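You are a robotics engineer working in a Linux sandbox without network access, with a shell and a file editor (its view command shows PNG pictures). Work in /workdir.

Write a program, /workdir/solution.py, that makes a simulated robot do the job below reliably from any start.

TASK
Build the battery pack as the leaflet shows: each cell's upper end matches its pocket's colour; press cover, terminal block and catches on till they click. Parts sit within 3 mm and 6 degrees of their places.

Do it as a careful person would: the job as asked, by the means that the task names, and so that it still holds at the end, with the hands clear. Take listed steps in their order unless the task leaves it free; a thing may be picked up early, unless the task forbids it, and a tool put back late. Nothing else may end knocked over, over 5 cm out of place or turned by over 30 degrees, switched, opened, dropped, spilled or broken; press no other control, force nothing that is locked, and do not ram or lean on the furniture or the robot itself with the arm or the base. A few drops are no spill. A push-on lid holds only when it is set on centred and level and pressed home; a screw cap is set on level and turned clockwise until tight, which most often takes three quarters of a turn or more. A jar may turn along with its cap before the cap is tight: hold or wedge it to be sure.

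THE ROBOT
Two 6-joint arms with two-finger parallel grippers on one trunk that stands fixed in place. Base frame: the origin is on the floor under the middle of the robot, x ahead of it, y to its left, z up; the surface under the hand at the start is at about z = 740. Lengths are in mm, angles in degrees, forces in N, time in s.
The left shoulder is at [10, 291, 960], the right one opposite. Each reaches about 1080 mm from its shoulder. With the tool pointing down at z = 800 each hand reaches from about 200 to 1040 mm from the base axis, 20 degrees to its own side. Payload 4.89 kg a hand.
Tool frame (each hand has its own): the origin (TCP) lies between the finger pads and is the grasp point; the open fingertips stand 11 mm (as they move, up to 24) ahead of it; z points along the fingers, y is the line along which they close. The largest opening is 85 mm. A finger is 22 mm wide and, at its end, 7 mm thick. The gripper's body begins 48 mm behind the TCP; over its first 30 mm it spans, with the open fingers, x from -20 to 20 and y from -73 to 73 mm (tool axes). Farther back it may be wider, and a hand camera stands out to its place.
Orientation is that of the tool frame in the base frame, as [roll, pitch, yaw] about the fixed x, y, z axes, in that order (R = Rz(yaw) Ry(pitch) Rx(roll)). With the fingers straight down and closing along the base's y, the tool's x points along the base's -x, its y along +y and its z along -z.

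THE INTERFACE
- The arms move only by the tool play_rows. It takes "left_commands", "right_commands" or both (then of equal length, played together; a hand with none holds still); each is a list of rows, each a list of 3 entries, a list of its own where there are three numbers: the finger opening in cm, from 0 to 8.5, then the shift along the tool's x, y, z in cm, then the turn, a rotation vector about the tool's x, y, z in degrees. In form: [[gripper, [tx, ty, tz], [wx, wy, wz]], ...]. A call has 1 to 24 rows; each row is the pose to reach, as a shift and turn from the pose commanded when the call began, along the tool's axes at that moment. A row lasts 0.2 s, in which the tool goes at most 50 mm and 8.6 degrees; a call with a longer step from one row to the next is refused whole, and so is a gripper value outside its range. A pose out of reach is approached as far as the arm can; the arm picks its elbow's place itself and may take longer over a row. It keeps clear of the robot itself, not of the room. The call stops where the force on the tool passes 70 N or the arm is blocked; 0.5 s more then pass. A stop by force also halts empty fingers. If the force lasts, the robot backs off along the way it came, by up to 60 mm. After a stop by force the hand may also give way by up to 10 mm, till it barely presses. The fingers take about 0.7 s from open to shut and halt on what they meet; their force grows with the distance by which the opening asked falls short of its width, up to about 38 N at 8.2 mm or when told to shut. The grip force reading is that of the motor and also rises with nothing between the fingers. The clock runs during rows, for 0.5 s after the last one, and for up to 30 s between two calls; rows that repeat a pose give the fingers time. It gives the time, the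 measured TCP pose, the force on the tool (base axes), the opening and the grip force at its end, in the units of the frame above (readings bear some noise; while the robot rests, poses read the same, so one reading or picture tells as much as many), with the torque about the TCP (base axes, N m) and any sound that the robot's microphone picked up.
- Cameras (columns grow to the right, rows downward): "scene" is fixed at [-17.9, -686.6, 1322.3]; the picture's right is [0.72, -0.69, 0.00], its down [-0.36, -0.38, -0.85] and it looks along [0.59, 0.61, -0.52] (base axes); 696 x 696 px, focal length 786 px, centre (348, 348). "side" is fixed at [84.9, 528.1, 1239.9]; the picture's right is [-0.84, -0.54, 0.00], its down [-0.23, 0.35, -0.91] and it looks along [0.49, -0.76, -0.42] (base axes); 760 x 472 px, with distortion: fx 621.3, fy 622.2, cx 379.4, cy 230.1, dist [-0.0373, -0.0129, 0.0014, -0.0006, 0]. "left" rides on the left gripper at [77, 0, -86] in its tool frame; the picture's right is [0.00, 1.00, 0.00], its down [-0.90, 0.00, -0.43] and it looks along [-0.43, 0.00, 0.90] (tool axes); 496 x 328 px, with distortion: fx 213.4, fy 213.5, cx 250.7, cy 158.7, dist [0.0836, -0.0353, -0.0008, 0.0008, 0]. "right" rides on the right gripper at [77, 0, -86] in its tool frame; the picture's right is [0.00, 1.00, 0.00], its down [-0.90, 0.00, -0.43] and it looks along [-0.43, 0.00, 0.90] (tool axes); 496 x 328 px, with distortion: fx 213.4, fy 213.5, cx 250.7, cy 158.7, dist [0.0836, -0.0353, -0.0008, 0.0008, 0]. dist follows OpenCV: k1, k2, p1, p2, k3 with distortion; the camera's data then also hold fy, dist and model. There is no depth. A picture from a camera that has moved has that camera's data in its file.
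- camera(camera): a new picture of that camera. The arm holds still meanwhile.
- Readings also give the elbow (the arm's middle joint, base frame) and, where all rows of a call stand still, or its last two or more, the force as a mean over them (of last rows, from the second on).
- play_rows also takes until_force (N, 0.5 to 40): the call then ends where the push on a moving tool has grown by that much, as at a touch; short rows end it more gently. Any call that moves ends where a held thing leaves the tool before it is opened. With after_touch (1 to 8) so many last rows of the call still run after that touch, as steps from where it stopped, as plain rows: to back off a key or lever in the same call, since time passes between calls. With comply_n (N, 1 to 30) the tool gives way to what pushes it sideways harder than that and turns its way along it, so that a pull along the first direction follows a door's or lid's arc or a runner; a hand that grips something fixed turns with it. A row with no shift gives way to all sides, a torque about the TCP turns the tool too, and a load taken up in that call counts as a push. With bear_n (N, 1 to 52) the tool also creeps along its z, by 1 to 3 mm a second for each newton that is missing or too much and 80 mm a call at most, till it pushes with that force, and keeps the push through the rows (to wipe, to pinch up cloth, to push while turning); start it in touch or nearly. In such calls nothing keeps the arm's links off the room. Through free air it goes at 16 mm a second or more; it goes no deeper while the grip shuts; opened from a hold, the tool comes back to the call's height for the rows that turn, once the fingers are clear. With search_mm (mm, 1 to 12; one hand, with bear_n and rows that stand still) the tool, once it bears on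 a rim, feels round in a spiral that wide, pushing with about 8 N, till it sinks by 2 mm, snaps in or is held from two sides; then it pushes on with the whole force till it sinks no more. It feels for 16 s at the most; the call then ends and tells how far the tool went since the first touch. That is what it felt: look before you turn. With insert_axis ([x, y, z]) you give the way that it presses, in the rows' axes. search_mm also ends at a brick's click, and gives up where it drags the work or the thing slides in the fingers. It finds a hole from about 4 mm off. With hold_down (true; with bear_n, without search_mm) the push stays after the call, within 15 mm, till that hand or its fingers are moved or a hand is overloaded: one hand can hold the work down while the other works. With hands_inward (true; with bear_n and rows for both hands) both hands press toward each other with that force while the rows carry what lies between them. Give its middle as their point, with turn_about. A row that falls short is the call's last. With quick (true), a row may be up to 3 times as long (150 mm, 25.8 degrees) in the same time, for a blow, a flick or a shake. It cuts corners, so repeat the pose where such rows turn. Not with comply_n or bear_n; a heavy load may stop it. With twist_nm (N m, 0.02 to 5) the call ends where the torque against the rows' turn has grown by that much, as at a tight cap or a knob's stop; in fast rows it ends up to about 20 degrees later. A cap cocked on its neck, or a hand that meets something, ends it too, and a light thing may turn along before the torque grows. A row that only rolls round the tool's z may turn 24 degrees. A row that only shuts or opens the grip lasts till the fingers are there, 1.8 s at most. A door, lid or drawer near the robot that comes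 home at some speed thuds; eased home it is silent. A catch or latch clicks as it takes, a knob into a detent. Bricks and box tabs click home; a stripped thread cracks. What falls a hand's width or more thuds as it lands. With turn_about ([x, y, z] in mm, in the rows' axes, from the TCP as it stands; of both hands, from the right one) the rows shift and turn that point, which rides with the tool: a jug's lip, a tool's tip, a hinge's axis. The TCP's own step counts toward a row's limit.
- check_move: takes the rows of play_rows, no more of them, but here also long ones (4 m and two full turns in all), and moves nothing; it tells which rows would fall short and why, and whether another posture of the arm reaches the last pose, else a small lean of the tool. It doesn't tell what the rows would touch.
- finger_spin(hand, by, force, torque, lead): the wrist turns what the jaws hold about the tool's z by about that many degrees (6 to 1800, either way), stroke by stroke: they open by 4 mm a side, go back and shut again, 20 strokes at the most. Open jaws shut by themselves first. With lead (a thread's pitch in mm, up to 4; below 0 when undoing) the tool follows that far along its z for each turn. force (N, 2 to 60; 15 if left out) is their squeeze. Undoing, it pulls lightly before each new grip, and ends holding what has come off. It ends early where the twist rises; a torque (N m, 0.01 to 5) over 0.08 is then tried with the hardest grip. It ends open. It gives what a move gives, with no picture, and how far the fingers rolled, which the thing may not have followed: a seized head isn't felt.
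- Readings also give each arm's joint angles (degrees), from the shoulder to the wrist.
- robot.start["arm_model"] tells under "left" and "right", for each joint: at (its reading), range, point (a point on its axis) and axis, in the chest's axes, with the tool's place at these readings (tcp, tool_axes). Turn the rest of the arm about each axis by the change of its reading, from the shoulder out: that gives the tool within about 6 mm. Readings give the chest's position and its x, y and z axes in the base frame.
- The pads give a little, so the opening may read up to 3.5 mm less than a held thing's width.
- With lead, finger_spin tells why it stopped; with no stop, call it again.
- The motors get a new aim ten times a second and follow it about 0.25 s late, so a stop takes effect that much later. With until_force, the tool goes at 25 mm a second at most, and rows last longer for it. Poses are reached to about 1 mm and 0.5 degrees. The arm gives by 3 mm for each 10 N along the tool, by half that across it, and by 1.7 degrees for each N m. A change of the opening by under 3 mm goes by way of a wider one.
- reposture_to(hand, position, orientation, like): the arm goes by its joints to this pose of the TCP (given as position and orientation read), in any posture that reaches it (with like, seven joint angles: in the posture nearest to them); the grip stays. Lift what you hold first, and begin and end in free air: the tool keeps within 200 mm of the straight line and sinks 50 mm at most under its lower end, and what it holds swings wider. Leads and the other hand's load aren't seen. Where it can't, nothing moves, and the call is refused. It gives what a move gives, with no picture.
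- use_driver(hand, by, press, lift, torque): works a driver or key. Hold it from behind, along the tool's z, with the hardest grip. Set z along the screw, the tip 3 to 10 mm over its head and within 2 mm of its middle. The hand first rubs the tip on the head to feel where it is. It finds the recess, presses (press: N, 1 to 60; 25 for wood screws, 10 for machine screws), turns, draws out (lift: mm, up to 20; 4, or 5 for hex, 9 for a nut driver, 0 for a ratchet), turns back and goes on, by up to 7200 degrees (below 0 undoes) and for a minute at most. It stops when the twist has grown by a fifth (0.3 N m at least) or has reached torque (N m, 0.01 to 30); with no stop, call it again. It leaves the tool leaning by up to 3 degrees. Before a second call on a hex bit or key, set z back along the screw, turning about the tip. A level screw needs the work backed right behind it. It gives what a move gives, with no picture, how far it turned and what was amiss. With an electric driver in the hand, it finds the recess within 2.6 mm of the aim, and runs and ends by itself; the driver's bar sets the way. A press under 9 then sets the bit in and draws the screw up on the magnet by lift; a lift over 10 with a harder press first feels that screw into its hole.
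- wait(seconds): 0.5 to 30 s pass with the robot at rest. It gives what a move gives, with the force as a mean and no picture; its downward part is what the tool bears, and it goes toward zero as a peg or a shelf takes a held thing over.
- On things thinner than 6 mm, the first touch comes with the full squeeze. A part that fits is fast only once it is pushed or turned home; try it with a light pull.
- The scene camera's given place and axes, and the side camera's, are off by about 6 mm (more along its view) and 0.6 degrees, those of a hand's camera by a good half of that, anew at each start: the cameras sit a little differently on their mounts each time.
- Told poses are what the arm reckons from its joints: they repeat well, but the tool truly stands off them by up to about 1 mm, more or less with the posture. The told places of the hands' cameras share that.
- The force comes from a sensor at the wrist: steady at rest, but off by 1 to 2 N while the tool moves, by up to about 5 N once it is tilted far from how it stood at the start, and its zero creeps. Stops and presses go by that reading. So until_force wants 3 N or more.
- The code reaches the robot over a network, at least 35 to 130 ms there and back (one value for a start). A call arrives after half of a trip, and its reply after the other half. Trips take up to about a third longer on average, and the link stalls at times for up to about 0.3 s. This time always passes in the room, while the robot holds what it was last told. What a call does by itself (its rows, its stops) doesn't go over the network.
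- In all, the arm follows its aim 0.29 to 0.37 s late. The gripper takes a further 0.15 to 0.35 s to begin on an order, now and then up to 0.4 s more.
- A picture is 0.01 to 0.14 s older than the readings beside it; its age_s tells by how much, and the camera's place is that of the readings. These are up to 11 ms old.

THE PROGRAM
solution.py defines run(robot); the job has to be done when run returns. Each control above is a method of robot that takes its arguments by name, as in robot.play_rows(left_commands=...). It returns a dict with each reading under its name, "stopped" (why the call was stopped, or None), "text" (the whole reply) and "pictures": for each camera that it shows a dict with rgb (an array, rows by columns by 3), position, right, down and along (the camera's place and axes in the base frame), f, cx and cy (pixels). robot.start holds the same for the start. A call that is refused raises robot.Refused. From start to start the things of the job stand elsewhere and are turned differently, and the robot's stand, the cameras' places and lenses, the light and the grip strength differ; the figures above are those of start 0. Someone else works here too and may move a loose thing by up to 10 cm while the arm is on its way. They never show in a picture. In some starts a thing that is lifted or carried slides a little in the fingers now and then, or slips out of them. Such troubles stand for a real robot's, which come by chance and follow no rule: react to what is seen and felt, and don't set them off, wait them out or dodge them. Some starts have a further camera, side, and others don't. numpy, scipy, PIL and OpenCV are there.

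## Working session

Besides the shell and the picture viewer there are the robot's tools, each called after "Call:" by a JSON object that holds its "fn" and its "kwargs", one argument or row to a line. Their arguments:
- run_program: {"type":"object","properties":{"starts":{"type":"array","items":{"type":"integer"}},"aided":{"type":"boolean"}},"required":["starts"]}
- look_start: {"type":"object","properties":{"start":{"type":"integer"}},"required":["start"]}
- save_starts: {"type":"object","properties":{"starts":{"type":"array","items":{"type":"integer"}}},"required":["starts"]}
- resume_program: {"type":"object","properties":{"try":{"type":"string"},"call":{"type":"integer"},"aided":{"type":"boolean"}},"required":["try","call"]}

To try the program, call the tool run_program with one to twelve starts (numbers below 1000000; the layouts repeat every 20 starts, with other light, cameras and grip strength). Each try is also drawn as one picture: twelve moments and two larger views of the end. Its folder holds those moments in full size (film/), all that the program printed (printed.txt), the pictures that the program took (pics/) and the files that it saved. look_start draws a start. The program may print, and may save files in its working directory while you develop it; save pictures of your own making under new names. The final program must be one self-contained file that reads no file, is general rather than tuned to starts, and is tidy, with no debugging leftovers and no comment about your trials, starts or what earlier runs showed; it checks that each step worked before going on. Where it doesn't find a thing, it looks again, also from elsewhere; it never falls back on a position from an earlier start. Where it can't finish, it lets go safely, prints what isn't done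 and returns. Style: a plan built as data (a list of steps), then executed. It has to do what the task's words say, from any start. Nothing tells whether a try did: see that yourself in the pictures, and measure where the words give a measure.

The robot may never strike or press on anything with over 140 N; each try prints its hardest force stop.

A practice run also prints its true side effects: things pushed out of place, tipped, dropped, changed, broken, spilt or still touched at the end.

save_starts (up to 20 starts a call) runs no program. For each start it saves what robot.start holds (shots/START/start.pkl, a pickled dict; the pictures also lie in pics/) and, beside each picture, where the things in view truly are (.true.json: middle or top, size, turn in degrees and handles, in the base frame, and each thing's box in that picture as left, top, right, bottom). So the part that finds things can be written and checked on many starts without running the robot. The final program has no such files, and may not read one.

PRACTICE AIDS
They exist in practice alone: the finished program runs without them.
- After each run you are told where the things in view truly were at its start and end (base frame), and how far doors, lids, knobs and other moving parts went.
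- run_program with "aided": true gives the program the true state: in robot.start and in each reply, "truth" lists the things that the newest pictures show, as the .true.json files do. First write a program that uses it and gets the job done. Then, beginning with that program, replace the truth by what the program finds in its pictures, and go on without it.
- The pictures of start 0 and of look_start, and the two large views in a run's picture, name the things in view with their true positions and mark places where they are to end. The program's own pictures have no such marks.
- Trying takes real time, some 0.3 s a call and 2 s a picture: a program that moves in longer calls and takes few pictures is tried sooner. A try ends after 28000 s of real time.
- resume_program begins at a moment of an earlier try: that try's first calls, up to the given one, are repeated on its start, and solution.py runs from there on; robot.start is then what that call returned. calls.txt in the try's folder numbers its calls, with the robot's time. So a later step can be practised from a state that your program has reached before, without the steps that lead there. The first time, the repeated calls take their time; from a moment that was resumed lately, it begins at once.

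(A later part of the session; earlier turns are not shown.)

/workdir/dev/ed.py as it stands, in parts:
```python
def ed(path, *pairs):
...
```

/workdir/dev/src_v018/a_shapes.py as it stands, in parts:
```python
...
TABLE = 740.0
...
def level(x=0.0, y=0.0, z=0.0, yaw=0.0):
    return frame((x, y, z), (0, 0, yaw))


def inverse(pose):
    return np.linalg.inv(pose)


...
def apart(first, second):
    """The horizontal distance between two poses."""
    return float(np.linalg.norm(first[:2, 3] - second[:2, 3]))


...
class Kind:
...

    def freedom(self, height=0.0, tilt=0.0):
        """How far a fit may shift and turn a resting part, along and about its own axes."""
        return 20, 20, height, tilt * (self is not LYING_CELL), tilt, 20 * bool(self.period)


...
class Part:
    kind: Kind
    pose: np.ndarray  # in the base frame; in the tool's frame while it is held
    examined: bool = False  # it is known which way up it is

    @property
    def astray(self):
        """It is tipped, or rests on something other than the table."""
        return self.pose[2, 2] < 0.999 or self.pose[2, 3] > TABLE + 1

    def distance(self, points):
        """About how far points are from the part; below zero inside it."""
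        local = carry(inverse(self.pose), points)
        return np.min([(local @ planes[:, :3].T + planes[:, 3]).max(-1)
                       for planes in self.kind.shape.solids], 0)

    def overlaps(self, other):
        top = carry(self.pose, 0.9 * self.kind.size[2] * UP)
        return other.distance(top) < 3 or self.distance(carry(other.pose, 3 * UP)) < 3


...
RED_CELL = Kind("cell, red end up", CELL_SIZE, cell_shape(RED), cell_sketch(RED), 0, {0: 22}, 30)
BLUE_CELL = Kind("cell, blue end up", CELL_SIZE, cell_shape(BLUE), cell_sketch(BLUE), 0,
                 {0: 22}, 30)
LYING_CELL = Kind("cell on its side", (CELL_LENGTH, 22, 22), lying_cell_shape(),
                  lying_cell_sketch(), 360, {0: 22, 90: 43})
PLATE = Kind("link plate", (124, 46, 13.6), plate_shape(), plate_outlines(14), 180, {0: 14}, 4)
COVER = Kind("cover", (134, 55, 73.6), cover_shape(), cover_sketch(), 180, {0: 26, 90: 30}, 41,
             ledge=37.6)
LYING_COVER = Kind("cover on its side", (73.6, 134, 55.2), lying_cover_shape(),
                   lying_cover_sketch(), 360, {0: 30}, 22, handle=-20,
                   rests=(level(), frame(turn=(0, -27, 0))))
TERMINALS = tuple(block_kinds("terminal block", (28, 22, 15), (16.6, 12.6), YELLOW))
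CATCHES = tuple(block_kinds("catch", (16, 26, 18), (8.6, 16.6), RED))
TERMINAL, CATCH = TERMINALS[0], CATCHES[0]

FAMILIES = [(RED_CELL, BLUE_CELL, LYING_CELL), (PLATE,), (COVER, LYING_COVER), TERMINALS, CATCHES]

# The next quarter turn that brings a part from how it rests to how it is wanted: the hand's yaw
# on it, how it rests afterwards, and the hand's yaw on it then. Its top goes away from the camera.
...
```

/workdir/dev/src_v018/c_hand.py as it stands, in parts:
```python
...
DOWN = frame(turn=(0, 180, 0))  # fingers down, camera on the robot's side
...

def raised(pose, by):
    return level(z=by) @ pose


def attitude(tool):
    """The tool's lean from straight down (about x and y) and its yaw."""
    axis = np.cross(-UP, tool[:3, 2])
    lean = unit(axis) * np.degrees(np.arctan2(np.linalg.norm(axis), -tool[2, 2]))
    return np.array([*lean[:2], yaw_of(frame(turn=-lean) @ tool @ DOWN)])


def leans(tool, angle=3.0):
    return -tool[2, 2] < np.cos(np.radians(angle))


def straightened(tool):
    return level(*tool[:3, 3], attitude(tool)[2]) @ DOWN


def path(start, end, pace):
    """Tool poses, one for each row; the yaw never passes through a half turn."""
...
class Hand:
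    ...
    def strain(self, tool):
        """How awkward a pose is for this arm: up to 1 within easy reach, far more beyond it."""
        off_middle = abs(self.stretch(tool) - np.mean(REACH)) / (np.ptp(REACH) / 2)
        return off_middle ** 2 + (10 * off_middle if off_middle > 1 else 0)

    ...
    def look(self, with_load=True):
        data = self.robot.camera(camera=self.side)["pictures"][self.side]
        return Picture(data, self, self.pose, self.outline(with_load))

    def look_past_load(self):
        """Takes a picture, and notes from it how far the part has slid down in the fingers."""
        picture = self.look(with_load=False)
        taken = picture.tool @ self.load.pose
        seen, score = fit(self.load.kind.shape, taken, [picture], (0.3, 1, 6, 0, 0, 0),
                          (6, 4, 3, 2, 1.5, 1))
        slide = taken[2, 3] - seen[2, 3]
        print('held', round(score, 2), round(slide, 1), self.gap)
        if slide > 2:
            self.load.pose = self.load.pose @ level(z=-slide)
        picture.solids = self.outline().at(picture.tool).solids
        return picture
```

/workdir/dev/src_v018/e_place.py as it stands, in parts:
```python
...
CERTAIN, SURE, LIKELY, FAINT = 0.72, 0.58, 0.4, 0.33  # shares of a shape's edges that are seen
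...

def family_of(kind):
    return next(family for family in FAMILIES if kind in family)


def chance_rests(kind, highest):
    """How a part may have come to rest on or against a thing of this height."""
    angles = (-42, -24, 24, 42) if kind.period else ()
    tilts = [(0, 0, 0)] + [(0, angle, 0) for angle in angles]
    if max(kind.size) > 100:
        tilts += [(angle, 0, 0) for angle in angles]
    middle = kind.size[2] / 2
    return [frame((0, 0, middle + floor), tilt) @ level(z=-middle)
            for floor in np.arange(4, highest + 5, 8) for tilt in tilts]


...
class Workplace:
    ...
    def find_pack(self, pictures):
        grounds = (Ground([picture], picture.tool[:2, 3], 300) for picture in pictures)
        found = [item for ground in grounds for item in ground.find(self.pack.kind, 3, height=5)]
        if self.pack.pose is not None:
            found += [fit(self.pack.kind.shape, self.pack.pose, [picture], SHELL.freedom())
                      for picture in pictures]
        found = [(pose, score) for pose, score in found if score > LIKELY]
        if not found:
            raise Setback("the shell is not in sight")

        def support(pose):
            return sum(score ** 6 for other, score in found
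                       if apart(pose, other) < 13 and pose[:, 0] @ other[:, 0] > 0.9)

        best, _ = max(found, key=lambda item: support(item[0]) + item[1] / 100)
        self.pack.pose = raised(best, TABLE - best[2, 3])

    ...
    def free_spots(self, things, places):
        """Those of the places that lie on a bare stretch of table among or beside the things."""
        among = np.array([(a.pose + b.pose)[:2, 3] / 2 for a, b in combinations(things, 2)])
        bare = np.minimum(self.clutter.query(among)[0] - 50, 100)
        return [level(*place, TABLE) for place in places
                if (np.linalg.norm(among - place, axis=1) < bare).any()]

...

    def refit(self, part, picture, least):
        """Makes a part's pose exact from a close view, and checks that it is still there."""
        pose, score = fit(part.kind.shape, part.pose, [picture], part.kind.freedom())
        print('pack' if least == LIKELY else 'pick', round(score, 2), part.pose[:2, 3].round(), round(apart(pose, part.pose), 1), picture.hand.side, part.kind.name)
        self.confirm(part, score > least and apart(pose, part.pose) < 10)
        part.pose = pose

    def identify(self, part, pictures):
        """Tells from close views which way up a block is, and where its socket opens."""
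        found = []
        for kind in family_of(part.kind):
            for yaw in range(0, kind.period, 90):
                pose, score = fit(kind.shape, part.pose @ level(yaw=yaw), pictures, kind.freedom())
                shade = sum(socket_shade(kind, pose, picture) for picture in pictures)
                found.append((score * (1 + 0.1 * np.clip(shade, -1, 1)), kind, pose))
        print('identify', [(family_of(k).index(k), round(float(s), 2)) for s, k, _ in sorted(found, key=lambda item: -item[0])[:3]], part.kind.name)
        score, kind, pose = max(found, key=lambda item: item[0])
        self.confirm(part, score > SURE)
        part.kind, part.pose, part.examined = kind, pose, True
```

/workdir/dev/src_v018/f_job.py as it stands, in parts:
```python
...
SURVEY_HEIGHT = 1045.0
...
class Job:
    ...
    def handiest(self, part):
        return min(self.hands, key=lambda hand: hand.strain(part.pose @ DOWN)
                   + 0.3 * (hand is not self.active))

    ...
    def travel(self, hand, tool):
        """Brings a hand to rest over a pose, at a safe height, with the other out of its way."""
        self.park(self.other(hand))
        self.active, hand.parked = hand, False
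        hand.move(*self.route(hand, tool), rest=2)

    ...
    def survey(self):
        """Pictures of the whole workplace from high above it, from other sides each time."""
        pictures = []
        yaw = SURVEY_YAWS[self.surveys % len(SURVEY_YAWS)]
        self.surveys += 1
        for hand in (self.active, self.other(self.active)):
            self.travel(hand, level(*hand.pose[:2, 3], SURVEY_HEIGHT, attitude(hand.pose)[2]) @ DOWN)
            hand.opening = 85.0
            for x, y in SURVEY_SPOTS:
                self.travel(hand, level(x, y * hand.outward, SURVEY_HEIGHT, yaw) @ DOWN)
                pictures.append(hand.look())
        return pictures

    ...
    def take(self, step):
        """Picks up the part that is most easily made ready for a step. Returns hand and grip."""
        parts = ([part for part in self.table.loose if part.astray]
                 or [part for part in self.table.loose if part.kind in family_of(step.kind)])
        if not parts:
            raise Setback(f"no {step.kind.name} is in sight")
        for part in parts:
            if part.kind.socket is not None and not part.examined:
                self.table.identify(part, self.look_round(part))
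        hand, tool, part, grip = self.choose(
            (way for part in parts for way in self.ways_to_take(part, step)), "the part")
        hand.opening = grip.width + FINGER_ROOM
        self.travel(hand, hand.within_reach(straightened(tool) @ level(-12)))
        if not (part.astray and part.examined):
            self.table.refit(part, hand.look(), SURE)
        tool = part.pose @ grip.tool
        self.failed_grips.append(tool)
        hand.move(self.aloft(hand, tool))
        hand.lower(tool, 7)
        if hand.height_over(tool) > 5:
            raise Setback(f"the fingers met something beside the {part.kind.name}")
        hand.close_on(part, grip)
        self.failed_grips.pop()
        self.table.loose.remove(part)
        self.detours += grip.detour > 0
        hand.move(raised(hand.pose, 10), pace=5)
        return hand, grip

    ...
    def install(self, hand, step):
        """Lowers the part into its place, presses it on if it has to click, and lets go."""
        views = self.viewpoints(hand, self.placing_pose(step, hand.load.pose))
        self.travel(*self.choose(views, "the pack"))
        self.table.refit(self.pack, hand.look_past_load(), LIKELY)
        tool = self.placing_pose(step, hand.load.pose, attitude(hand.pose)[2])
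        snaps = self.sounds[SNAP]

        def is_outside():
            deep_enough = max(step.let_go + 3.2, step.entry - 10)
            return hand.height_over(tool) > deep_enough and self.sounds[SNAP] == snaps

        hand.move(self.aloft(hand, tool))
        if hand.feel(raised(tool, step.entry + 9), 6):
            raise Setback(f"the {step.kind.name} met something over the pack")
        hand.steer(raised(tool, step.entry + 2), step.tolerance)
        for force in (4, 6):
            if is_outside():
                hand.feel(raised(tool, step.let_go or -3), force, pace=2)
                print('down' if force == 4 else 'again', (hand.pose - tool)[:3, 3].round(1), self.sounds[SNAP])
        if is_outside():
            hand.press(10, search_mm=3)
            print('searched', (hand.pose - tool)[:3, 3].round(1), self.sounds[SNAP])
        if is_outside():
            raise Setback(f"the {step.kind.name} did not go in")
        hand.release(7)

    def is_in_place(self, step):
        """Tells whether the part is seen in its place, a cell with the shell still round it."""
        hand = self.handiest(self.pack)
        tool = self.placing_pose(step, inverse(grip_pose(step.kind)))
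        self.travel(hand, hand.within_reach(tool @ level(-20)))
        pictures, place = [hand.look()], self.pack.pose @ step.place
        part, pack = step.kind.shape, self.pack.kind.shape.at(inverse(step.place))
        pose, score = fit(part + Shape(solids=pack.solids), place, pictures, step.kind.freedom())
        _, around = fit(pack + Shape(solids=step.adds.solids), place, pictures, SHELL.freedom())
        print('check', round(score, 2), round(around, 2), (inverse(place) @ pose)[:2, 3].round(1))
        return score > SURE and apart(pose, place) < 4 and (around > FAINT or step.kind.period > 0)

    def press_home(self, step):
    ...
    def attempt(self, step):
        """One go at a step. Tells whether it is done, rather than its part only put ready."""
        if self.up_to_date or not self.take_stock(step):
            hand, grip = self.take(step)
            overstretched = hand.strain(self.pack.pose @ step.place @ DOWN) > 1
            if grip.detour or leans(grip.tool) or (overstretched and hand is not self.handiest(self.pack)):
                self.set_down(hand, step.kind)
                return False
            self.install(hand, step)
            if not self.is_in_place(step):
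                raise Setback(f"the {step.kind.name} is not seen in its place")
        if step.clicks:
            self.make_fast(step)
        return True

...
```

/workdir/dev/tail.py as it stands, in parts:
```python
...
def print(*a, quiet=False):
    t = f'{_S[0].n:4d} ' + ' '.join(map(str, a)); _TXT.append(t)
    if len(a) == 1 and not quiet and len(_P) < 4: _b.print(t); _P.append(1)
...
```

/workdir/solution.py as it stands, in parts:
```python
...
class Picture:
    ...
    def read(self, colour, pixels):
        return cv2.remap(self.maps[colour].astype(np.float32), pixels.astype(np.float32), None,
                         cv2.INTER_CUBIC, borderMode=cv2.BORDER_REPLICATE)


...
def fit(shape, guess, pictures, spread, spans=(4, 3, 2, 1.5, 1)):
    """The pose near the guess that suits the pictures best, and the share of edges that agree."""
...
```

```bash
cd /workdir && python3 - <<'E'
import sys; sys.path.insert(0,'dev')
from ed import ed
ed('src/a_shapes.py',
 "def inverse(pose):", '''def raised(pose, by):
    return level(z=by) @ pose


def on_table(pose):
    return raised(pose, TABLE - pose[2, 3])


def inverse(pose):''')
ed('src/c_hand.py', '''def raised(pose, by):
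    return level(z=by) @ pose


''', '',
 '''        seen, score = fit(self.load.kind.shape, taken, [picture], (0.3, 1, 6, 0, 0, 0),
                          (6, 4, 3, 2, 1.5, 1))''', '''        seen, _ = fit(self.load.kind.shape, taken, [picture], spread=(0.3, 1, 6, 0, 0, 0),
                      spans=(6, 4, 3, 2, 1.5, 1))''',
 "print('held', round(score, 2),", "print('held', round(_, 2),")
ed('src/e_place.py',
 "def family_of(kind):", '''def least_score(kind):
    """What a close view has to give. Large parts have long edges that hardly stand out."""
    return LIKELY if kind.is_large else SURE


def family_of(kind):''',
 "    if max(kind.size) > 100:\n", "    if kind.is_large:\n",
 "raised(best, TABLE - best[2, 3])", "on_table(best)",
 "def refit(self, part, picture, least):", "def refit(self, part, picture):",
 "'pack' if least == LIKELY else 'pick'", "'pack' if part is self.pack else 'pick'",
 "score > least and apart(pose, part.pose) < 10", "score > least_score(part.kind) and apart(pose, part.pose) < 10",
 '''                pose, score = fit(kind.shape, part.pose @ level(yaw=yaw), pictures, kind.freedom())
''', '''                guess = part.pose @ level(yaw=yaw)
                pose, score = fit(kind.shape, guess, pictures, kind.freedom(height=0.3))
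''',
 "part.kind, part.pose, part.examined = kind, pose, True", "part.kind, part.pose, part.examined = kind, on_table(pose), True",
 "        among = np.array([(a.pose + b.pose)[:2, 3] / 2 for a, b in combinations(things, 2)])\n",
 "        pairs = combinations([thing.pose[:2, 3] for thing in things], 2)\n        among = np.reshape([(first + second) / 2 for first, second in pairs], (-1, 2))\n")
ed('src/a_shapes.py', "    def freedom(self", '''    @property
    def is_large(self):
        return max(self.size) > 100

    def freedom(self''')
ed('src/f_job.py', "hand.look(), SURE)", "hand.look())", "hand.look_past_load(), LIKELY)", "hand.look_past_load())",
 "        return score > SURE and apart(pose, place) < 4 and (around > FAINT or step.kind.period > 0)\n",
 "        return (score > least_score(step.kind) and apart(pose, place) < 4\n                and (around > FAINT or step.kind not in CELLS))\n",
 "            self.travel(hand, level(*hand.pose[:2, 3], SURVEY_HEIGHT, attitude(hand.pose)[2]) @ DOWN)\n",
 "            self.travel(hand, raised(straightened(hand.pose), SURVEY_HEIGHT - hand.pose[2, 3]))\n",
 '''            overstretched = hand.strain(self.pack.pose @ step.place @ DOWN) > 1
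            if grip.detour or leans(grip.tool) or (overstretched and hand is not self.handiest(self.pack)):
''','''            for_other_hand = (hand.strain(self.pack.pose @ step.place @ DOWN) > 1
                              and hand is not self.handiest(self.pack))
            if grip.detour or leans(grip.tool) or for_other_hand:
''')
ed('src/a_shapes.py', '''TERMINAL, CATCH = TERMINALS[0], CATCHES[0]

FAMILIES = [(RED_CELL, BLUE_CELL, LYING_CELL), (PLATE,), (COVER, LYING_COVER), TERMINALS, CATCHES]
''','''TERMINAL, CATCH = TERMINALS[0], CATCHES[0]
CELLS = (RED_CELL, BLUE_CELL, LYING_CELL)

FAMILIES = [CELLS, (PLATE,), (COVER, LYING_COVER), TERMINALS, CATCHES]
''')
E
cat > build.sh <<'E'
#!/bin/sh
cd /workdir
if [ "$1" = dev ]; then cat src/[a-z]_*.py dev/tail.py > solution.py; else cat src/[a-z]_*.py | grep -v "^ *print('" > solution.py; fi
python3 -c "import solution"
E
./build.sh; awk 'length>100{print FILENAME":"FNR": "$0}' solution.py; grep -n 'print(' solution.py; python3 -m pyflakes solution.py 2>&1 | head; python3 - <<'E'
import ast,re,collections
s=open('/workdir/solution.py').read();t=ast.parse(s)
W=collections.Counter(re.findall(r'\w+',s))
for n in ast.walk(t):
    if isinstance(n,(ast.FunctionDef,ast.ClassDef)) and W[n.name]<2: print('unused def',n.name)
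    if isinstance(n,ast.FunctionDef):
        st={x.id for x in ast.walk(n) if isinstance(x,ast.Name) and isinstance(x.ctx,ast.Store)}|{a.arg for a in n.args.args}
        ld={x.id for x in ast.walk(n) if isinstance(x,ast.Name) and isinstance(x.ctx,ast.Load)}
        if st-ld-{'_'}: print(n.name,st-ld-{'_'})
for n in t.body:
    if isinstance(n,ast.Assign):
        for x in ast.walk(n.targets[0]):
            if isinstance(x,ast.Name) and W[x.id]<2: print('unused const',x.id)
    if isinstance(n,(ast.Import,ast.ImportFrom)):
        for a in n.names:
            if W[a.asname or a.name]<2: print('unused import',a.name)
E
grep -n '#' solution.py | grep -v -- '-----'; wc -l solution.py
```

```text
1489:                print(f"{step.name}: {setback}")
1501:                print(f"While clearing the hands: {setback}")
1511:    print("Not done: " + ", ".join(missing) if missing else "The battery pack is built.")
python3.13: No module named pyflakes
unused def run
unused def __add__
86:    glare = np.maximum(np.minimum(r, g) - 205, 0)  # in which yellow turns white
308:    sketch: Shape  # a few level outlines, to search a wide area with
309:    period: float  # the least turn after which it looks the same; 0 if it is round
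310:    widths: dict = None  # between the fingers, for each yaw of the hand on the part
311:    tip_height: float = 0.0  # of the fingertips over the part's foot
312:    socket: np.ndarray = None  # the corners of its opening
313:    handle: float = 0.0  # where along its x it is taken
314:    ledge: float = 0.0  # the height of a face that the fingers have to stay above
315:    rests: tuple = (level(),)  # its stable poses on a table
329:    pose: np.ndarray  # in the base frame; in the tool's frame while it is held
330:    examined: bool = False  # it is known which way up it is
381:# The next quarter turn that brings a part from how it rests to how it is wanted: the hand's yaw
382:# on it, how it rests afterwards, and the hand's yaw on it then. Its top goes away from the camera.
396:GRID = 2.0  # mm between the places that a search tries
397:LEAST_CONTRAST = 5.0  # grey levels a pixel, across an edge
457:    points: np.ndarray  # in the shape's own frame
460:    strong: np.ndarray  # which of them are edges that always show well
461:    expected: int  # how many such edges should have shown
641:DOWN = frame(turn=(0, 180, 0))  # fingers down, camera on the robot's side
642:PADS = level(z=18)  # where the fingers hold a part, in the tool's frame
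643:TIP = 6.3  # how far the shut fingers reach beyond that
644:TURNING_LEAN = 30.0  # of the hand before a quarter turn, toward its camera
645:FINGER_ROOM = 12.0  # how much wider than a part the fingers open to take it
653:    outcome: Part  # how the part will rest when it is set down
654:    detour: float = 0.0  # its cost, if it only serves to move the part to a better place
701:WRIST_LINKS = (242.0, 100.0, 133.0)  # from the TCP back to the forearm
702:REACH = (225, 785)  # of the middle wrist joint from the arm's first axis, with ease
703:GIVE = 0.3  # of the arm, in mm a newton
705:SNAP, POP = "snap", "pop"  # heard when a part clicks home, and when one comes loose again
942:    entry: float  # how far over its place the part first meets the pack
943:    tolerance: float  # how closely it has to be lined up there
944:    adds: Shape  # to the look of the pack
945:    twist: float = 0.0  # of the fingers round a cell, to keep them off the posts
946:    let_go: float = 0.0  # how far over its place it is left to slide home
977:CERTAIN, SURE, LIKELY, FAINT = 0.72, 0.58, 0.4, 0.33  # shares of a shape's edges that are seen
978:CLUTTER_HEIGHT = 65.0  # assumed at the edge of things that are no part of the job
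1012:        self.disproved = []  # parts that a closer look did not bear out
1014:        self.spots = []  # where a part may be set down
1150:MAX_GOES, MAX_SETBACKS = 24, 10  # for one step
1156:        self.sounds = Counter()  # in the present step
1163:        self.detours = 0  # in the present step
1164:        self.headroom = 0.0  # for a part that may have fallen onto the pack
1165:        self.failed_grips = []  # tool poses, in the present step
1168:    # -- moving about
1228:    # -- finding things
1298:    # -- taking a part and putting it down
1377:    # -- fitting a part
1457:            for fitted in (step, *earlier):  # the cover is pushed by way of the terminal block
1460:    # -- the steps
1511 solution.py
```

```bash
cd /workdir && cp solution.py dev/solution_019.py; ls runs/018_start112 runs/018_start112/pics | head -30; cat dev/polar.py; head -5 runs/018_start112/calls.txt; cat $(ls runs/018_start112/pics/*.json | tail -1) | head -c 700
```

```text
runs/018_start112:
calls.pkl
calls.txt
film
film.png
log.pkl
log.txt
pics
printed.txt
solution.py

runs/018_start112/pics:
000_left.json
000_left.png
000_right.json
000_right.png
000_scene.json
000_scene.png
000_side.json
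000_side.png
006_left.json
006_left.png
009_left.json
009_left.png
011_left.json
011_left.png
014_left.json
014_left.png
016_left.json
016_left.png
exec(open('/workdir/dev/common.py').read())
ims=[]
for d in sys.argv[1:]:
    L=load_run(d);e=[e for e in L if e['by']=='is_in_place' and len(e['done'])==9][-1];r,p=pic_of(e)
    u,v=np.meshgrid(np.arange(-95,95,.5),np.arange(-60,60,.5));P=carry(e['pack'],np.c_[u.ravel(),-v.ravel(),0*u.ravel()+40])
    im=cv2.remap(r[...,::-1].copy(),p.project(P).reshape(*u.shape,2).astype(np.float32),None,cv2.INTER_CUBIC);cv2.putText(im,d.split('start')[-1],(5,20),0,.7,(0,255,255),2);ims.append(im)
sheet(ims,4)
1 1.3 s play_rows
2 4.2 s play_rows
3 5.9 s play_rows
4 9.1 s play_rows
5 9.1 s camera
{"position": [416.0, -78.2, 973.7], "right": [-0.1105, 0.9939, 0.0023], "down": [0.8976, 0.0988, 0.4296], "along": [0.4267, 0.0495, -0.903], "f": 213.4, "cx": 250.7, "cy": 158.7, "fy": 213.5, "dist": [0.0836, -0.0353, -0.0008, 0.0008, 0], "model": "radial", "age_s": 0.105}
```

Call:
{"fn": "run_program", "kwargs": {
  "starts": [120,121,122,123,124,125,126,127,128,129]
}}

```text
start 120: the program ran to its end; ended at 695 s after 386 calls; force stops 0; side effects: none; picture: runs/019_start120/film.png
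truly, at the start (base frame, mm): battery shell middle [466.0, -115.0, 767.0], turned 11.0 degrees; battery cell middle [524.0, -44.0, 761.0], turned 152.0 degrees; battery cell middle [650.0, -31.0, 761.0], turned 125.0 degrees; battery cell middle [420.0, 71.0, 761.0], turned 26.0 degrees; battery cell middle [426.0, -29.0, 761.0], turned 83.0 degrees; battery cell middle [577.0, 32.0, 761.0], turned 108.0 degrees; battery cell middle [600.0, -19.0, 761.0], turned -91.0 degrees; battery cell middle [484.0, 25.0, 761.0], turned 72.0 degrees; battery cell middle [649.0, 47.0, 761.0], turned -84.0 degrees; battery cell middle [596.0, 125.0, 761.0], turned 104.0 degrees; battery cell middle [300.0, -258.0, 761.0], turned 124.0 degrees; link plate middle [570.0, -395.0, 747.0], turned -21.0 degrees; battery cover middle [489.0, -245.0, 777.0], turned 57.0 degrees; terminal block middle [293.0, -205.0, 747.0], turned 120.0 degrees; release catch middle [620.0, -254.0, 749.0], turned 167.0 degrees; release catch middle [378.0, -302.0, 749.0], turned -24.0 degrees
truly, at the end (base frame, mm): battery shell middle [464.0, -114.0, 767.0], turned 11.0 degrees; battery cell middle [487.0, -96.0, 765.0], turned -167.0 degrees; battery cell middle [441.0, -132.0, 765.0], turned 119.0 degrees; battery cell middle [415.0, -136.0, 765.0], turned 54.0 degrees; battery cell middle [436.0, -106.0, 765.0], turned 109.0 degrees; battery cell middle [461.0, -101.0, 765.0], turned 119.0 degrees; battery cell middle [493.0, -122.0, 765.0], turned -122.0 degrees; battery cell middle [410.0, -110.0, 765.0], turned 72.0 degrees; battery cell middle [466.0, -127.0, 765.0], turned -66.0 degrees; battery cell middle [513.0, -91.0, 765.0], turned 55.0 degrees; battery cell middle [518.0, -116.0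, 765.0], turned 120.0 degrees; link plate middle [464.0, -113.0, 794.0], turned 11.0 degrees; battery cover middle [464.0, -114.0, 805.0], turned 11.0 degrees; terminal block middle [293.0, -205.0, 747.0], turned 120.0 degrees; release catch middle [620.0, -254.0, 749.0], turned 167.0 degrees; release catch middle [378.0, -302.0, 749.0], turned -24.0 degrees
cell 6: the cell, red end up slipped out of the fingers
cell 6: the left arm was stopped on its way
terminal block: the left arm fell short of a pose
terminal block: the left arm fell short of a pose
terminal block: the left arm fell short of a pose
terminal block: the left arm fell short of a pose
terminal block: the left arm fell short of a pose
terminal block: the left arm fell short of a pose
terminal block: the left arm fell short of a pose
terminal block: the left arm fell short of a pose
terminal block: the left arm fell short of a pose
terminal block: the left arm fell short of a pose
While clearing the hands: the left arm fell short of a pose
Not done: terminal block, first catch, second catch

start 121: the program ran to its end; ended at 770 s after 426 calls; force stops 0; side effects: none; picture: runs/019_start121/film.png
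truly, at the start (base frame, mm): battery shell middle [586.0, -108.0, 767.0], turned -81.0 degrees; battery cell middle [631.0, 103.0, 761.0], turned -39.0 degrees; battery cell middle [694.0, -54.0, 761.0], turned 69.0 degrees; battery cell middle [416.0, 32.0, 761.0], turned 140.0 degrees; battery cell middle [362.0, -195.0, 761.0], turned -89.0 degrees; battery cell middle [595.0, 36.0, 761.0], turned 82.0 degrees; battery cell middle [509.0, -66.0, 761.0], turned -93.0 degrees; battery cell middle [647.0, -11.0, 761.0], turned 91.0 degrees; battery cell middle [390.0, -104.0, 761.0], turned -47.0 degrees; battery cell middle [525.0, 146.0, 761.0], turned 106.0 degrees; battery cell middle [405.0, -171.0, 761.0], turned -51.0 degrees; link plate middle [437.0, -301.0, 747.0], turned 79.0 degrees; battery cover middle [670.0, -188.0, 777.0], turned 91.0 degrees; terminal block middle [455.0, -200.0, 747.0], turned 153.0 degrees; release catch middle [540.0, -235.0, 749.0], turned -105.0 degrees; release catch middle [552.0, 91.0, 749.0], turned -31.0 degrees
truly, at the end (base frame, mm): battery shell middle [587.0, -108.0, 767.0], turned -81.0 degrees; battery cell middle [574.0, -110.0, 765.0], turned -113.0 degrees; battery cell middle [571.0, -85.0, 765.0], turned 153.0 degrees; battery cell middle [604.0, -133.0, 765.0], turned -137.0 degrees; battery cell middle [582.0, -163.0, 765.0], turned -4.0 degrees; battery cell middle [592.0, -55.0, 765.0], turned 167.0 degrees; battery cell middle [567.0, -59.0, 765.0], turned -161.0 degrees; battery cell middle [609.0, -158.0, 765.0], turned 24.0 degrees; battery cell middle [597.0, -80.0, 765.0], turned -113.0 degrees; battery cell middle [601.0, -106.0, 765.0], turned 24.0 degrees; battery cell middle [579.0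, -136.0, 765.0], turned -8.0 degrees; link plate middle [588.0, -109.0, 794.0], turned -82.0 degrees; battery cover middle [587.0, -108.0, 805.0], turned 98.0 degrees; terminal block middle [587.0, -108.0, 842.0], turned 98.0 degrees; release catch middle [594.0, -155.0, 814.0], turned 98.0 degrees; release catch middle [581.0, -62.0, 814.0], turned -82.0 degrees
The battery pack is built.

start 122: the program ran to its end; ended at 951 s after 507 calls; force stops 0; side effects: none; picture: runs/019_start122/film.png
truly, at the start (base frame, mm): battery shell middle [568.0, 79.0, 767.0], turned 9.0 degrees; battery cell middle [383.0, -93.0, 761.0], turned -10.0 degrees; battery cell middle [585.0, 218.0, 761.0], turned 76.0 degrees; battery cell middle [541.0, 154.0, 761.0], turned 114.0 degrees; battery cell middle [475.0, -29.0, 761.0], turned 117.0 degrees; battery cell middle [486.0, 209.0, 761.0], turned 71.0 degrees; battery cell middle [652.0, -6.0, 761.0], turned -10.0 degrees; battery cell middle [395.0, 57.0, 761.0], turned 91.0 degrees; battery cell middle [419.0, 5.0, 761.0], turned 96.0 degrees; battery cell middle [535.0, 239.0, 761.0], turned 112.0 degrees; battery cell middle [439.0, 124.0, 761.0], turned -2.0 degrees; link plate middle [452.0, -146.0, 747.0], turned -106.0 degrees; battery cover middle [574.0, -159.0, 777.0], turned -123.0 degrees; terminal block middle [560.0, -27.0, 747.0], turned -154.0 degrees; release catch middle [383.0, -184.0, 749.0], turned -155.0 degrees; release catch middle [456.0, -258.0, 749.0], turned -169.0 degrees
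truly, at the end (base frame, mm): battery shell middle [567.0, 80.0, 767.0], turned 8.0 degrees; battery cell middle [591.0, 97.0, 765.0], turned -18.0 degrees; battery cell middle [617.0, 100.0, 765.0], turned 101.0 degrees; battery cell middle [518.0, 60.0, 765.0], turned 140.0 degrees; battery cell middle [540.0, 90.0, 765.0], turned 141.0 degrees; battery cell middle [542.0, 64.0, 765.0], turned 64.0 degrees; battery cell middle [595.0, 71.0, 765.0], turned -124.0 degrees; battery cell middle [514.0, 86.0, 765.0], turned 84.0 degrees; battery cell middle [569.0, 67.0, 765.0], turned 112.0 degrees; battery cell middle [565.0, 93.0, 765.0], turned 75.0 degrees; battery cell middle [621.0, 74.0, 765.0], turned -11.0 degrees; link plate middle [568.0, 81.0, 794.0], turned -172.0 degrees; battery cover middle [567.0, 80.0, 805.0], turned -173.0 degrees; terminal block middle [567.0, 80.0, 842.0], turned -172.0 degrees; release catch middle [521.0, 74.0, 814.0], turned -173.0 degrees; release catch middle [614.0, 86.0, 814.0], turned -172.0 degrees
cell 1: the fingers missed the cell, blue end up
cell 9: the cell, blue end up slipped out of the fingers
The battery pack is built.

start 123: the program ran to its end; ended at 882 s after 493 calls; force stops 0; side effects: none; picture: runs/019_start123/film.png
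truly, at the start (base frame, mm): battery shell middle [381.0, -78.0, 767.0], turned -112.0 degrees; battery cell middle [362.0, 40.0, 761.0], turned -75.0 degrees; battery cell middle [607.0, 217.0, 761.0], turned 99.0 degrees; battery cell middle [428.0, 195.0, 761.0], turned -44.0 degrees; battery cell middle [418.0, 103.0, 761.0], turned 43.0 degrees; battery cell middle [538.0, 230.0, 761.0], turned 98.0 degrees; battery cell middle [297.0, 222.0, 761.0], turned -84.0 degrees; battery cell middle [347.0, 158.0, 761.0], turned 103.0 degrees; battery cell middle [383.0, 210.0, 761.0], turned -99.0 degrees; battery cell middle [444.0, 148.0, 761.0], turned 88.0 degrees; battery cell middle [560.0, 123.0, 761.0], turned 165.0 degrees; link plate middle [571.0, 3.0, 747.0], turned -106.0 degrees; battery cover middle [523.0, -162.0, 777.0], turned -47.0 degrees; terminal block middle [256.0, 19.0, 747.0], turned 26.0 degrees; release catch middle [489.0, 69.0, 749.0], turned -114.0 degrees; release catch middle [314.0, -184.0, 749.0], turned -7.0 degrees
truly, at the end (base frame, mm): battery shell middle [381.0, -79.0, 767.0], turned -112.0 degrees; battery cell middle [359.0, -98.0, 765.0], turned 70.0 degrees; battery cell middle [413.0, -35.0, 765.0], turned 153.0 degrees; battery cell middle [389.0, -25.0, 765.0], turned 41.0 degrees; battery cell middle [384.0, -108.0, 765.0], turned 97.0 degrees; battery cell middle [394.0, -84.0, 765.0], turned 167.0 degrees; battery cell middle [350.0, -123.0, 765.0], turned -22.0 degrees; battery cell middle [374.0, -133.0, 765.0], turned -174.0 degrees; battery cell middle [368.0, -74.0, 765.0], turned -35.0 degrees; battery cell middle [379.0, -50.0, 765.0], turned 131.0 degrees; battery cell middle [403.0, -59.0, 765.0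], turned -111.0 degrees; link plate middle [381.0, -79.0, 794.0], turned -111.0 degrees; battery cover middle [381.0, -79.0, 805.0], turned -111.0 degrees; terminal block middle [381.0, -79.0, 842.0], turned 69.0 degrees; release catch middle [399.0, -35.0, 814.0], turned -111.0 degrees; release catch middle [364.0, -123.0, 814.0], turned -111.0 degrees
cell 4: the cell, red end up slipped out of the fingers
cell 6: the cell, red end up slipped out of the fingers
The battery pack is built.

start 124: the program ran to its end; ended at 833 s after 460 calls; force stops 0; side effects: none; picture: runs/019_start124/film.png
truly, at the start (base frame, mm): battery shell middle [507.0, -93.0, 767.0], turned -158.0 degrees; battery cell middle [430.0, 126.0, 761.0], turned -31.0 degrees; battery cell middle [617.0, 64.0, 761.0], turned 67.0 degrees; battery cell middle [346.0, 29.0, 761.0], turned -72.0 degrees; battery cell middle [444.0, -231.0, 761.0], turned 156.0 degrees; battery cell middle [538.0, -7.0, 761.0], turned 120.0 degrees; battery cell middle [639.0, -96.0, 761.0], turned 34.0 degrees; battery cell middle [398.0, 13.0, 761.0], turned 83.0 degrees; battery cell middle [404.0, -278.0, 761.0], turned -180.0 degrees; battery cell middle [485.0, -3.0, 761.0], turned 124.0 degrees; battery cell middle [655.0, -13.0, 761.0], turned 157.0 degrees; link plate middle [384.0, -390.0, 747.0], turned 157.0 degrees; battery cover middle [523.0, -248.0, 777.0], turned -92.0 degrees; terminal block middle [374.0, -89.0, 747.0], turned -86.0 degrees; release catch middle [620.0, -177.0, 749.0], turned 56.0 degrees; release catch middle [706.0, -338.0, 749.0], turned 156.0 degrees
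truly, at the end (base frame, mm): battery shell middle [476.0, -151.0, 767.0], turned -158.0 degrees; battery cell middle [506.0, -153.0, 765.0], turned 6.0 degrees; battery cell middle [495.0, -130.0, 765.0], turned 74.0 degrees; battery cell middle [520.0, -120.0, 765.0], turned -40.0 degrees; battery cell middle [423.0, -159.0, 765.0], turned -158.0 degrees; battery cell middle [481.0, -164.0, 765.0], turned 142.0 degrees; battery cell middle [457.0, -174.0, 765.0], turned 41.0 degrees; battery cell middle [433.0, -184.0, 765.0], turned 120.0 degrees; battery cell middle [447.0, -149.0, 765.0], turned -101.0 degrees; battery cell middle [530.0, -144.0, 765.0], turned 132.0 degrees; battery cell middle [471.0, -140.0, 765.0], turned 178.0 degrees; link plate middle [475.0, -151.0, 794.0], turned -158.0 degrees; battery cover middle [476.0, -151.0, 805.0], turned -157.0 degrees; terminal block middle [476.0, -151.0, 842.0], turned 24.0 degrees; release catch middle [520.0, -133.0, 814.0], turned 22.0 degrees; release catch middle [433.0, -169.0, 814.0], turned 22.0 degrees
cell 1: the shell is no longer where it was seen
The battery pack is built.

start 125: the program ran to its end; ended at 759 s after 430 calls; force stops 0; side effects: none; picture: runs/019_start125/film.png
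truly, at the start (base frame, mm): battery shell middle [341.0, 79.0, 767.0], turned -162.0 degrees; battery cell middle [608.0, 86.0, 761.0], turned -128.0 degrees; battery cell middle [528.0, 31.0, 761.0], turned 101.0 degrees; battery cell middle [432.0, -106.0, 761.0], turned -50.0 degrees; battery cell middle [264.0, 166.0, 761.0], turned 137.0 degrees; battery cell middle [552.0, 136.0, 761.0], turned 115.0 degrees; battery cell middle [483.0, 12.0, 761.0], turned 95.0 degrees; battery cell middle [463.0, 60.0, 761.0], turned 56.0 degrees; battery cell middle [363.0, -64.0, 761.0], turned 143.0 degrees; battery cell middle [357.0, 169.0, 761.0], turned 127.0 degrees; battery cell middle [452.0, 130.0, 761.0], turned 146.0 degrees; link plate middle [332.0, -289.0, 747.0], turned -160.0 degrees; battery cover middle [577.0, -175.0, 777.0], turned -152.0 degrees; terminal block middle [331.0, -114.0, 747.0], turned 105.0 degrees; release catch middle [452.0, -199.0, 749.0], turned -128.0 degrees; release catch middle [593.0, 23.0, 749.0], turned -165.0 degrees
truly, at the end (base frame, mm): battery shell middle [340.0, 79.0, 767.0], turned -162.0 degrees; battery cell middle [310.0, 83.0, 765.0], turned -39.0 degrees; battery cell middle [393.0, 82.0, 765.0], turned 104.0 degrees; battery cell middle [335.0, 91.0, 765.0], turned -43.0 degrees; battery cell middle [319.0, 58.0, 765.0], turned 140.0 degrees; battery cell middle [360.0, 99.0, 765.0], turned 120.0 degrees; battery cell middle [368.0, 75.0, 765.0], turned 127.0 degrees; battery cell middle [343.0, 66.0, 765.0], turned 74.0 degrees; battery cell middle [286.0, 76.0, 765.0], turned 150.0 degrees; battery cell middle [294.0, 50.0, 765.0], turned 160.0 degrees; battery cell middle [385.0, 107.0, 765.0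], turned 179.0 degrees; link plate middle [340.0, 79.0, 794.0], turned -163.0 degrees; battery cover middle [340.0, 79.0, 805.0], turned -163.0 degrees; terminal block middle [340.0, 79.0, 842.0], turned 17.0 degrees; release catch middle [295.0, 65.0, 814.0], turned -163.0 degrees; release catch middle [385.0, 93.0, 814.0], turned -163.0 degrees
The battery pack is built.

start 126: the program ran to its end; ended at 859 s after 464 calls; force stops 0; side effects: none; picture: runs/019_start126/film.png
truly, at the start (base frame, mm): battery shell middle [627.0, 71.0, 767.0], turned 15.0 degrees; battery cell middle [495.0, 169.0, 761.0], turned -103.0 degrees; battery cell middle [619.0, 246.0, 761.0], turned 99.0 degrees; battery cell middle [692.0, 197.0, 761.0], turned 14.0 degrees; battery cell middle [608.0, -15.0, 761.0], turned 41.0 degrees; battery cell middle [608.0, 153.0, 761.0], turned 119.0 degrees; battery cell middle [522.0, 96.0, 761.0], turned 109.0 degrees; battery cell middle [556.0, 180.0, 761.0], turned 66.0 degrees; battery cell middle [506.0, 304.0, 761.0], turned -63.0 degrees; battery cell middle [570.0, 252.0, 761.0], turned 82.0 degrees; battery cell middle [401.0, 16.0, 761.0], turned -37.0 degrees; link plate middle [606.0, -176.0, 747.0], turned 89.0 degrees; battery cover middle [427.0, -78.0, 777.0], turned -178.0 degrees; terminal block middle [711.0, -16.0, 747.0], turned 63.0 degrees; release catch middle [505.0, -219.0, 749.0], turned -21.0 degrees; release catch middle [682.0, -135.0, 749.0], turned 49.0 degrees
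truly, at the end (base frame, mm): battery shell middle [624.0, 71.0, 767.0], turned 15.0 degrees; battery cell middle [652.0, 65.0, 765.0], turned -118.0 degrees; battery cell middle [620.0, 83.0, 765.0], turned 114.0 degrees; battery cell middle [645.0, 90.0, 765.0], turned 13.0 degrees; battery cell middle [627.0, 59.0, 765.0], turned 52.0 degrees; battery cell middle [570.0, 70.0, 765.0], turned 119.0 degrees; battery cell middle [595.0, 77.0, 765.0], turned 137.0 degrees; battery cell middle [671.0, 97.0, 765.0], turned 93.0 degrees; battery cell middle [677.0, 72.0, 765.0], turned -59.0 degrees; battery cell middle [601.0, 51.0, 765.0], turned 78.0 degrees; battery cell middle [576.0, 45.0, 765.0], turned -1.0 degrees; link plate middle [624.0, 71.0, 794.0], turned 15.0 degrees; battery cover middle [624.0, 71.0, 805.0], turned -166.0 degrees; terminal block middle [624.0, 71.0, 842.0], turned 14.0 degrees; release catch middle [669.0, 82.0, 814.0], turned 14.0 degrees; release catch middle [578.0, 59.0, 814.0], turned 14.0 degrees
cell 5: the fingers missed the cell, blue end up
The battery pack is built.

start 127: the program ran to its end; ended at 802 s after 445 calls; force stops 0; side effects: none; picture: runs/019_start127/film.png
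truly, at the start (base frame, mm): battery shell middle [443.0, -37.0, 767.0], turned 177.0 degrees; battery cell middle [586.0, 66.0, 761.0], turned 14.0 degrees; battery cell middle [663.0, 72.0, 761.0], turned 71.0 degrees; battery cell middle [372.0, 94.0, 761.0], turned -104.0 degrees; battery cell middle [585.0, 12.0, 761.0], turned -59.0 degrees; battery cell middle [580.0, 179.0, 761.0], turned 79.0 degrees; battery cell middle [688.0, -31.0, 761.0], turned 6.0 degrees; battery cell middle [532.0, 37.0, 761.0], turned 111.0 degrees; battery cell middle [330.0, 7.0, 761.0], turned 152.0 degrees; battery cell middle [499.0, 256.0, 761.0], turned 116.0 degrees; battery cell middle [423.0, 183.0, 761.0], turned 164.0 degrees; link plate middle [361.0, -202.0, 747.0], turned -119.0 degrees; battery cover middle [568.0, -191.0, 777.0], turned -81.0 degrees; terminal block middle [678.0, -244.0, 747.0], turned -92.0 degrees; release catch middle [620.0, -29.0, 749.0], turned -95.0 degrees; release catch middle [661.0, -193.0, 749.0], turned 115.0 degrees
truly, at the end (base frame, mm): battery shell middle [441.0, -37.0, 767.0], turned 177.0 degrees; battery cell middle [415.0, -22.0, 765.0], turned 40.0 degrees; battery cell middle [388.0, -47.0, 765.0], turned 83.0 degrees; battery cell middle [466.0, -52.0, 765.0], turned -92.0 degrees; battery cell middle [415.0, -49.0, 765.0], turned -77.0 degrees; battery cell middle [440.0, -50.0, 765.0], turned 76.0 degrees; battery cell middle [390.0, -21.0, 765.0], turned -6.0 degrees; battery cell middle [492.0, -53.0, 765.0], turned 92.0 degrees; battery cell middle [494.0, -27.0, 765.0], turned 156.0 degrees; battery cell middle [468.0, -25.0, 765.0], turned 101.0 degrees; battery cell middle [441.0, -23.0, 765.0], turned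 167.0 degrees; link plate middle [442.0, -37.0, 794.0], turned 176.0 degrees; battery cover middle [441.0, -37.0, 805.0], turned -4.0 degrees; terminal block middle [441.0, -37.0, 842.0], turned -4.0 degrees; release catch middle [394.0, -34.0, 814.0], turned -4.0 degrees; release catch middle [488.0, -40.0, 814.0], turned 176.0 degrees
cell 2: the cell, red end up slipped out of the fingers
The battery pack is built.

start 128: the program ran to its end; ended at 835 s after 440 calls; force stops 0; side effects: none; picture: runs/019_start128/film.png
truly, at the start (base frame, mm): battery shell middle [753.0, -42.0, 767.0], turned -99.0 degrees; battery cell middle [695.0, 93.0, 761.0], turned -170.0 degrees; battery cell middle [861.0, 187.0, 761.0], turned 57.0 degrees; battery cell middle [877.0, 17.0, 761.0], turned 60.0 degrees; battery cell middle [647.0, -3.0, 761.0], turned -46.0 degrees; battery cell middle [739.0, 149.0, 761.0], turned 57.0 degrees; battery cell middle [567.0, 59.0, 761.0], turned 170.0 degrees; battery cell middle [771.0, 101.0, 761.0], turned 74.0 degrees; battery cell middle [836.0, 66.0, 761.0], turned -100.0 degrees; battery cell middle [649.0, 116.0, 761.0], turned 92.0 degrees; battery cell middle [926.0, -11.0, 761.0], turned -90.0 degrees; link plate middle [885.0, -268.0, 747.0], turned 42.0 degrees; battery cover middle [865.0, -112.0, 777.0], turned -103.0 degrees; terminal block middle [637.0, -291.0, 747.0], turned -147.0 degrees; release catch middle [602.0, -107.0, 749.0], turned 161.0 degrees; release catch middle [592.0, -157.0, 749.0], turned -70.0 degrees
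truly, at the end (base frame, mm): battery shell middle [755.0, -43.0, 767.0], turned -98.0 degrees; battery cell middle [750.0, 11.0, 765.0], turned 107.0 degrees; battery cell middle [746.0, -16.0, 765.0], turned 123.0 degrees; battery cell middle [738.0, -67.0, 765.0], turned 55.0 degrees; battery cell middle [764.0, -71.0, 765.0], turned 20.0 degrees; battery cell middle [768.0, -46.0, 765.0], turned 138.0 degrees; battery cell middle [772.0, -19.0, 765.0], turned 87.0 degrees; battery cell middle [760.0, -96.0, 765.0], turned -8.0 degrees; battery cell middle [742.0, -42.0, 765.0], turned -21.0 degrees; battery cell middle [775.0, 7.0, 765.0], turned 158.0 degrees; battery cell middle [735.0, -93.0, 765.0], turned -32.0 degrees; link plate middle [755.0, -42.0, 794.0], turned 82.0 degrees; battery cover middle [755.0, -43.0, 805.0], turned -97.0 degrees; terminal block middle [755.0, -43.0, 842.0], turned -97.0 degrees; release catch middle [749.0, -90.0, 814.0], turned -97.0 degrees; release catch middle [761.0, 3.0, 814.0], turned -97.0 degrees
The battery pack is built.

start 129: the program ran to its end; ended at 731 s after 428 calls; force stops 0; side effects: none; picture: runs/019_start129/film.png
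truly, at the start (base frame, mm): battery shell middle [504.0, -54.0, 767.0], turned 2.0 degrees; battery cell middle [395.0, -5.0, 761.0], turned -131.0 degrees; battery cell middle [595.0, 56.0, 761.0], turned 93.0 degrees; battery cell middle [626.0, -88.0, 761.0], turned -126.0 degrees; battery cell middle [690.0, 199.0, 761.0], turned 115.0 degrees; battery cell middle [542.0, 121.0, 761.0], turned 82.0 degrees; battery cell middle [613.0, -26.0, 761.0], turned 131.0 degrees; battery cell middle [476.0, 40.0, 761.0], turned 69.0 degrees; battery cell middle [381.0, 102.0, 761.0], turned -173.0 degrees; battery cell middle [421.0, 68.0, 761.0], turned 96.0 degrees; battery cell middle [422.0, 146.0, 761.0], turned 21.0 degrees; link plate middle [393.0, -245.0, 747.0], turned -72.0 degrees; battery cover middle [658.0, -317.0, 777.0], turned 78.0 degrees; terminal block middle [577.0, -233.0, 747.0], turned -140.0 degrees; release catch middle [564.0, -312.0, 749.0], turned -34.0 degrees; release catch middle [494.0, -154.0, 749.0], turned 43.0 degrees
truly, at the end (base frame, mm): battery shell middle [503.0, -56.0, 767.0], turned 3.0 degrees; battery cell middle [476.0, -45.0, 765.0], turned -113.0 degrees; battery cell middle [554.0, -41.0, 765.0], turned 111.0 degrees; battery cell middle [529.0, -68.0, 765.0], turned -111.0 degrees; battery cell middle [556.0, -66.0, 765.0], turned 180.0 degrees; battery cell middle [450.0, -46.0, 765.0], turned 69.0 degrees; battery cell middle [528.0, -42.0, 765.0], turned 119.0 degrees; battery cell middle [502.0, -43.0, 765.0], turned 72.0 degrees; battery cell middle [503.0, -69.0, 765.0], turned -164.0 degrees; battery cell middle [477.0, -71.0, 765.0], turned 90.0 degrees; battery cell middle [451.0, -72.0, 765.0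], turned 37.0 degrees; link plate middle [503.0, -57.0, 794.0], turned 3.0 degrees; battery cover middle [503.0, -56.0, 805.0], turned 2.0 degrees; terminal block middle [503.0, -56.0, 842.0], turned -177.0 degrees; release catch middle [456.0, -58.0, 814.0], turned 2.0 degrees; release catch middle [550.0, -54.0, 814.0], turned 2.0 degrees
The battery pack is built.
```

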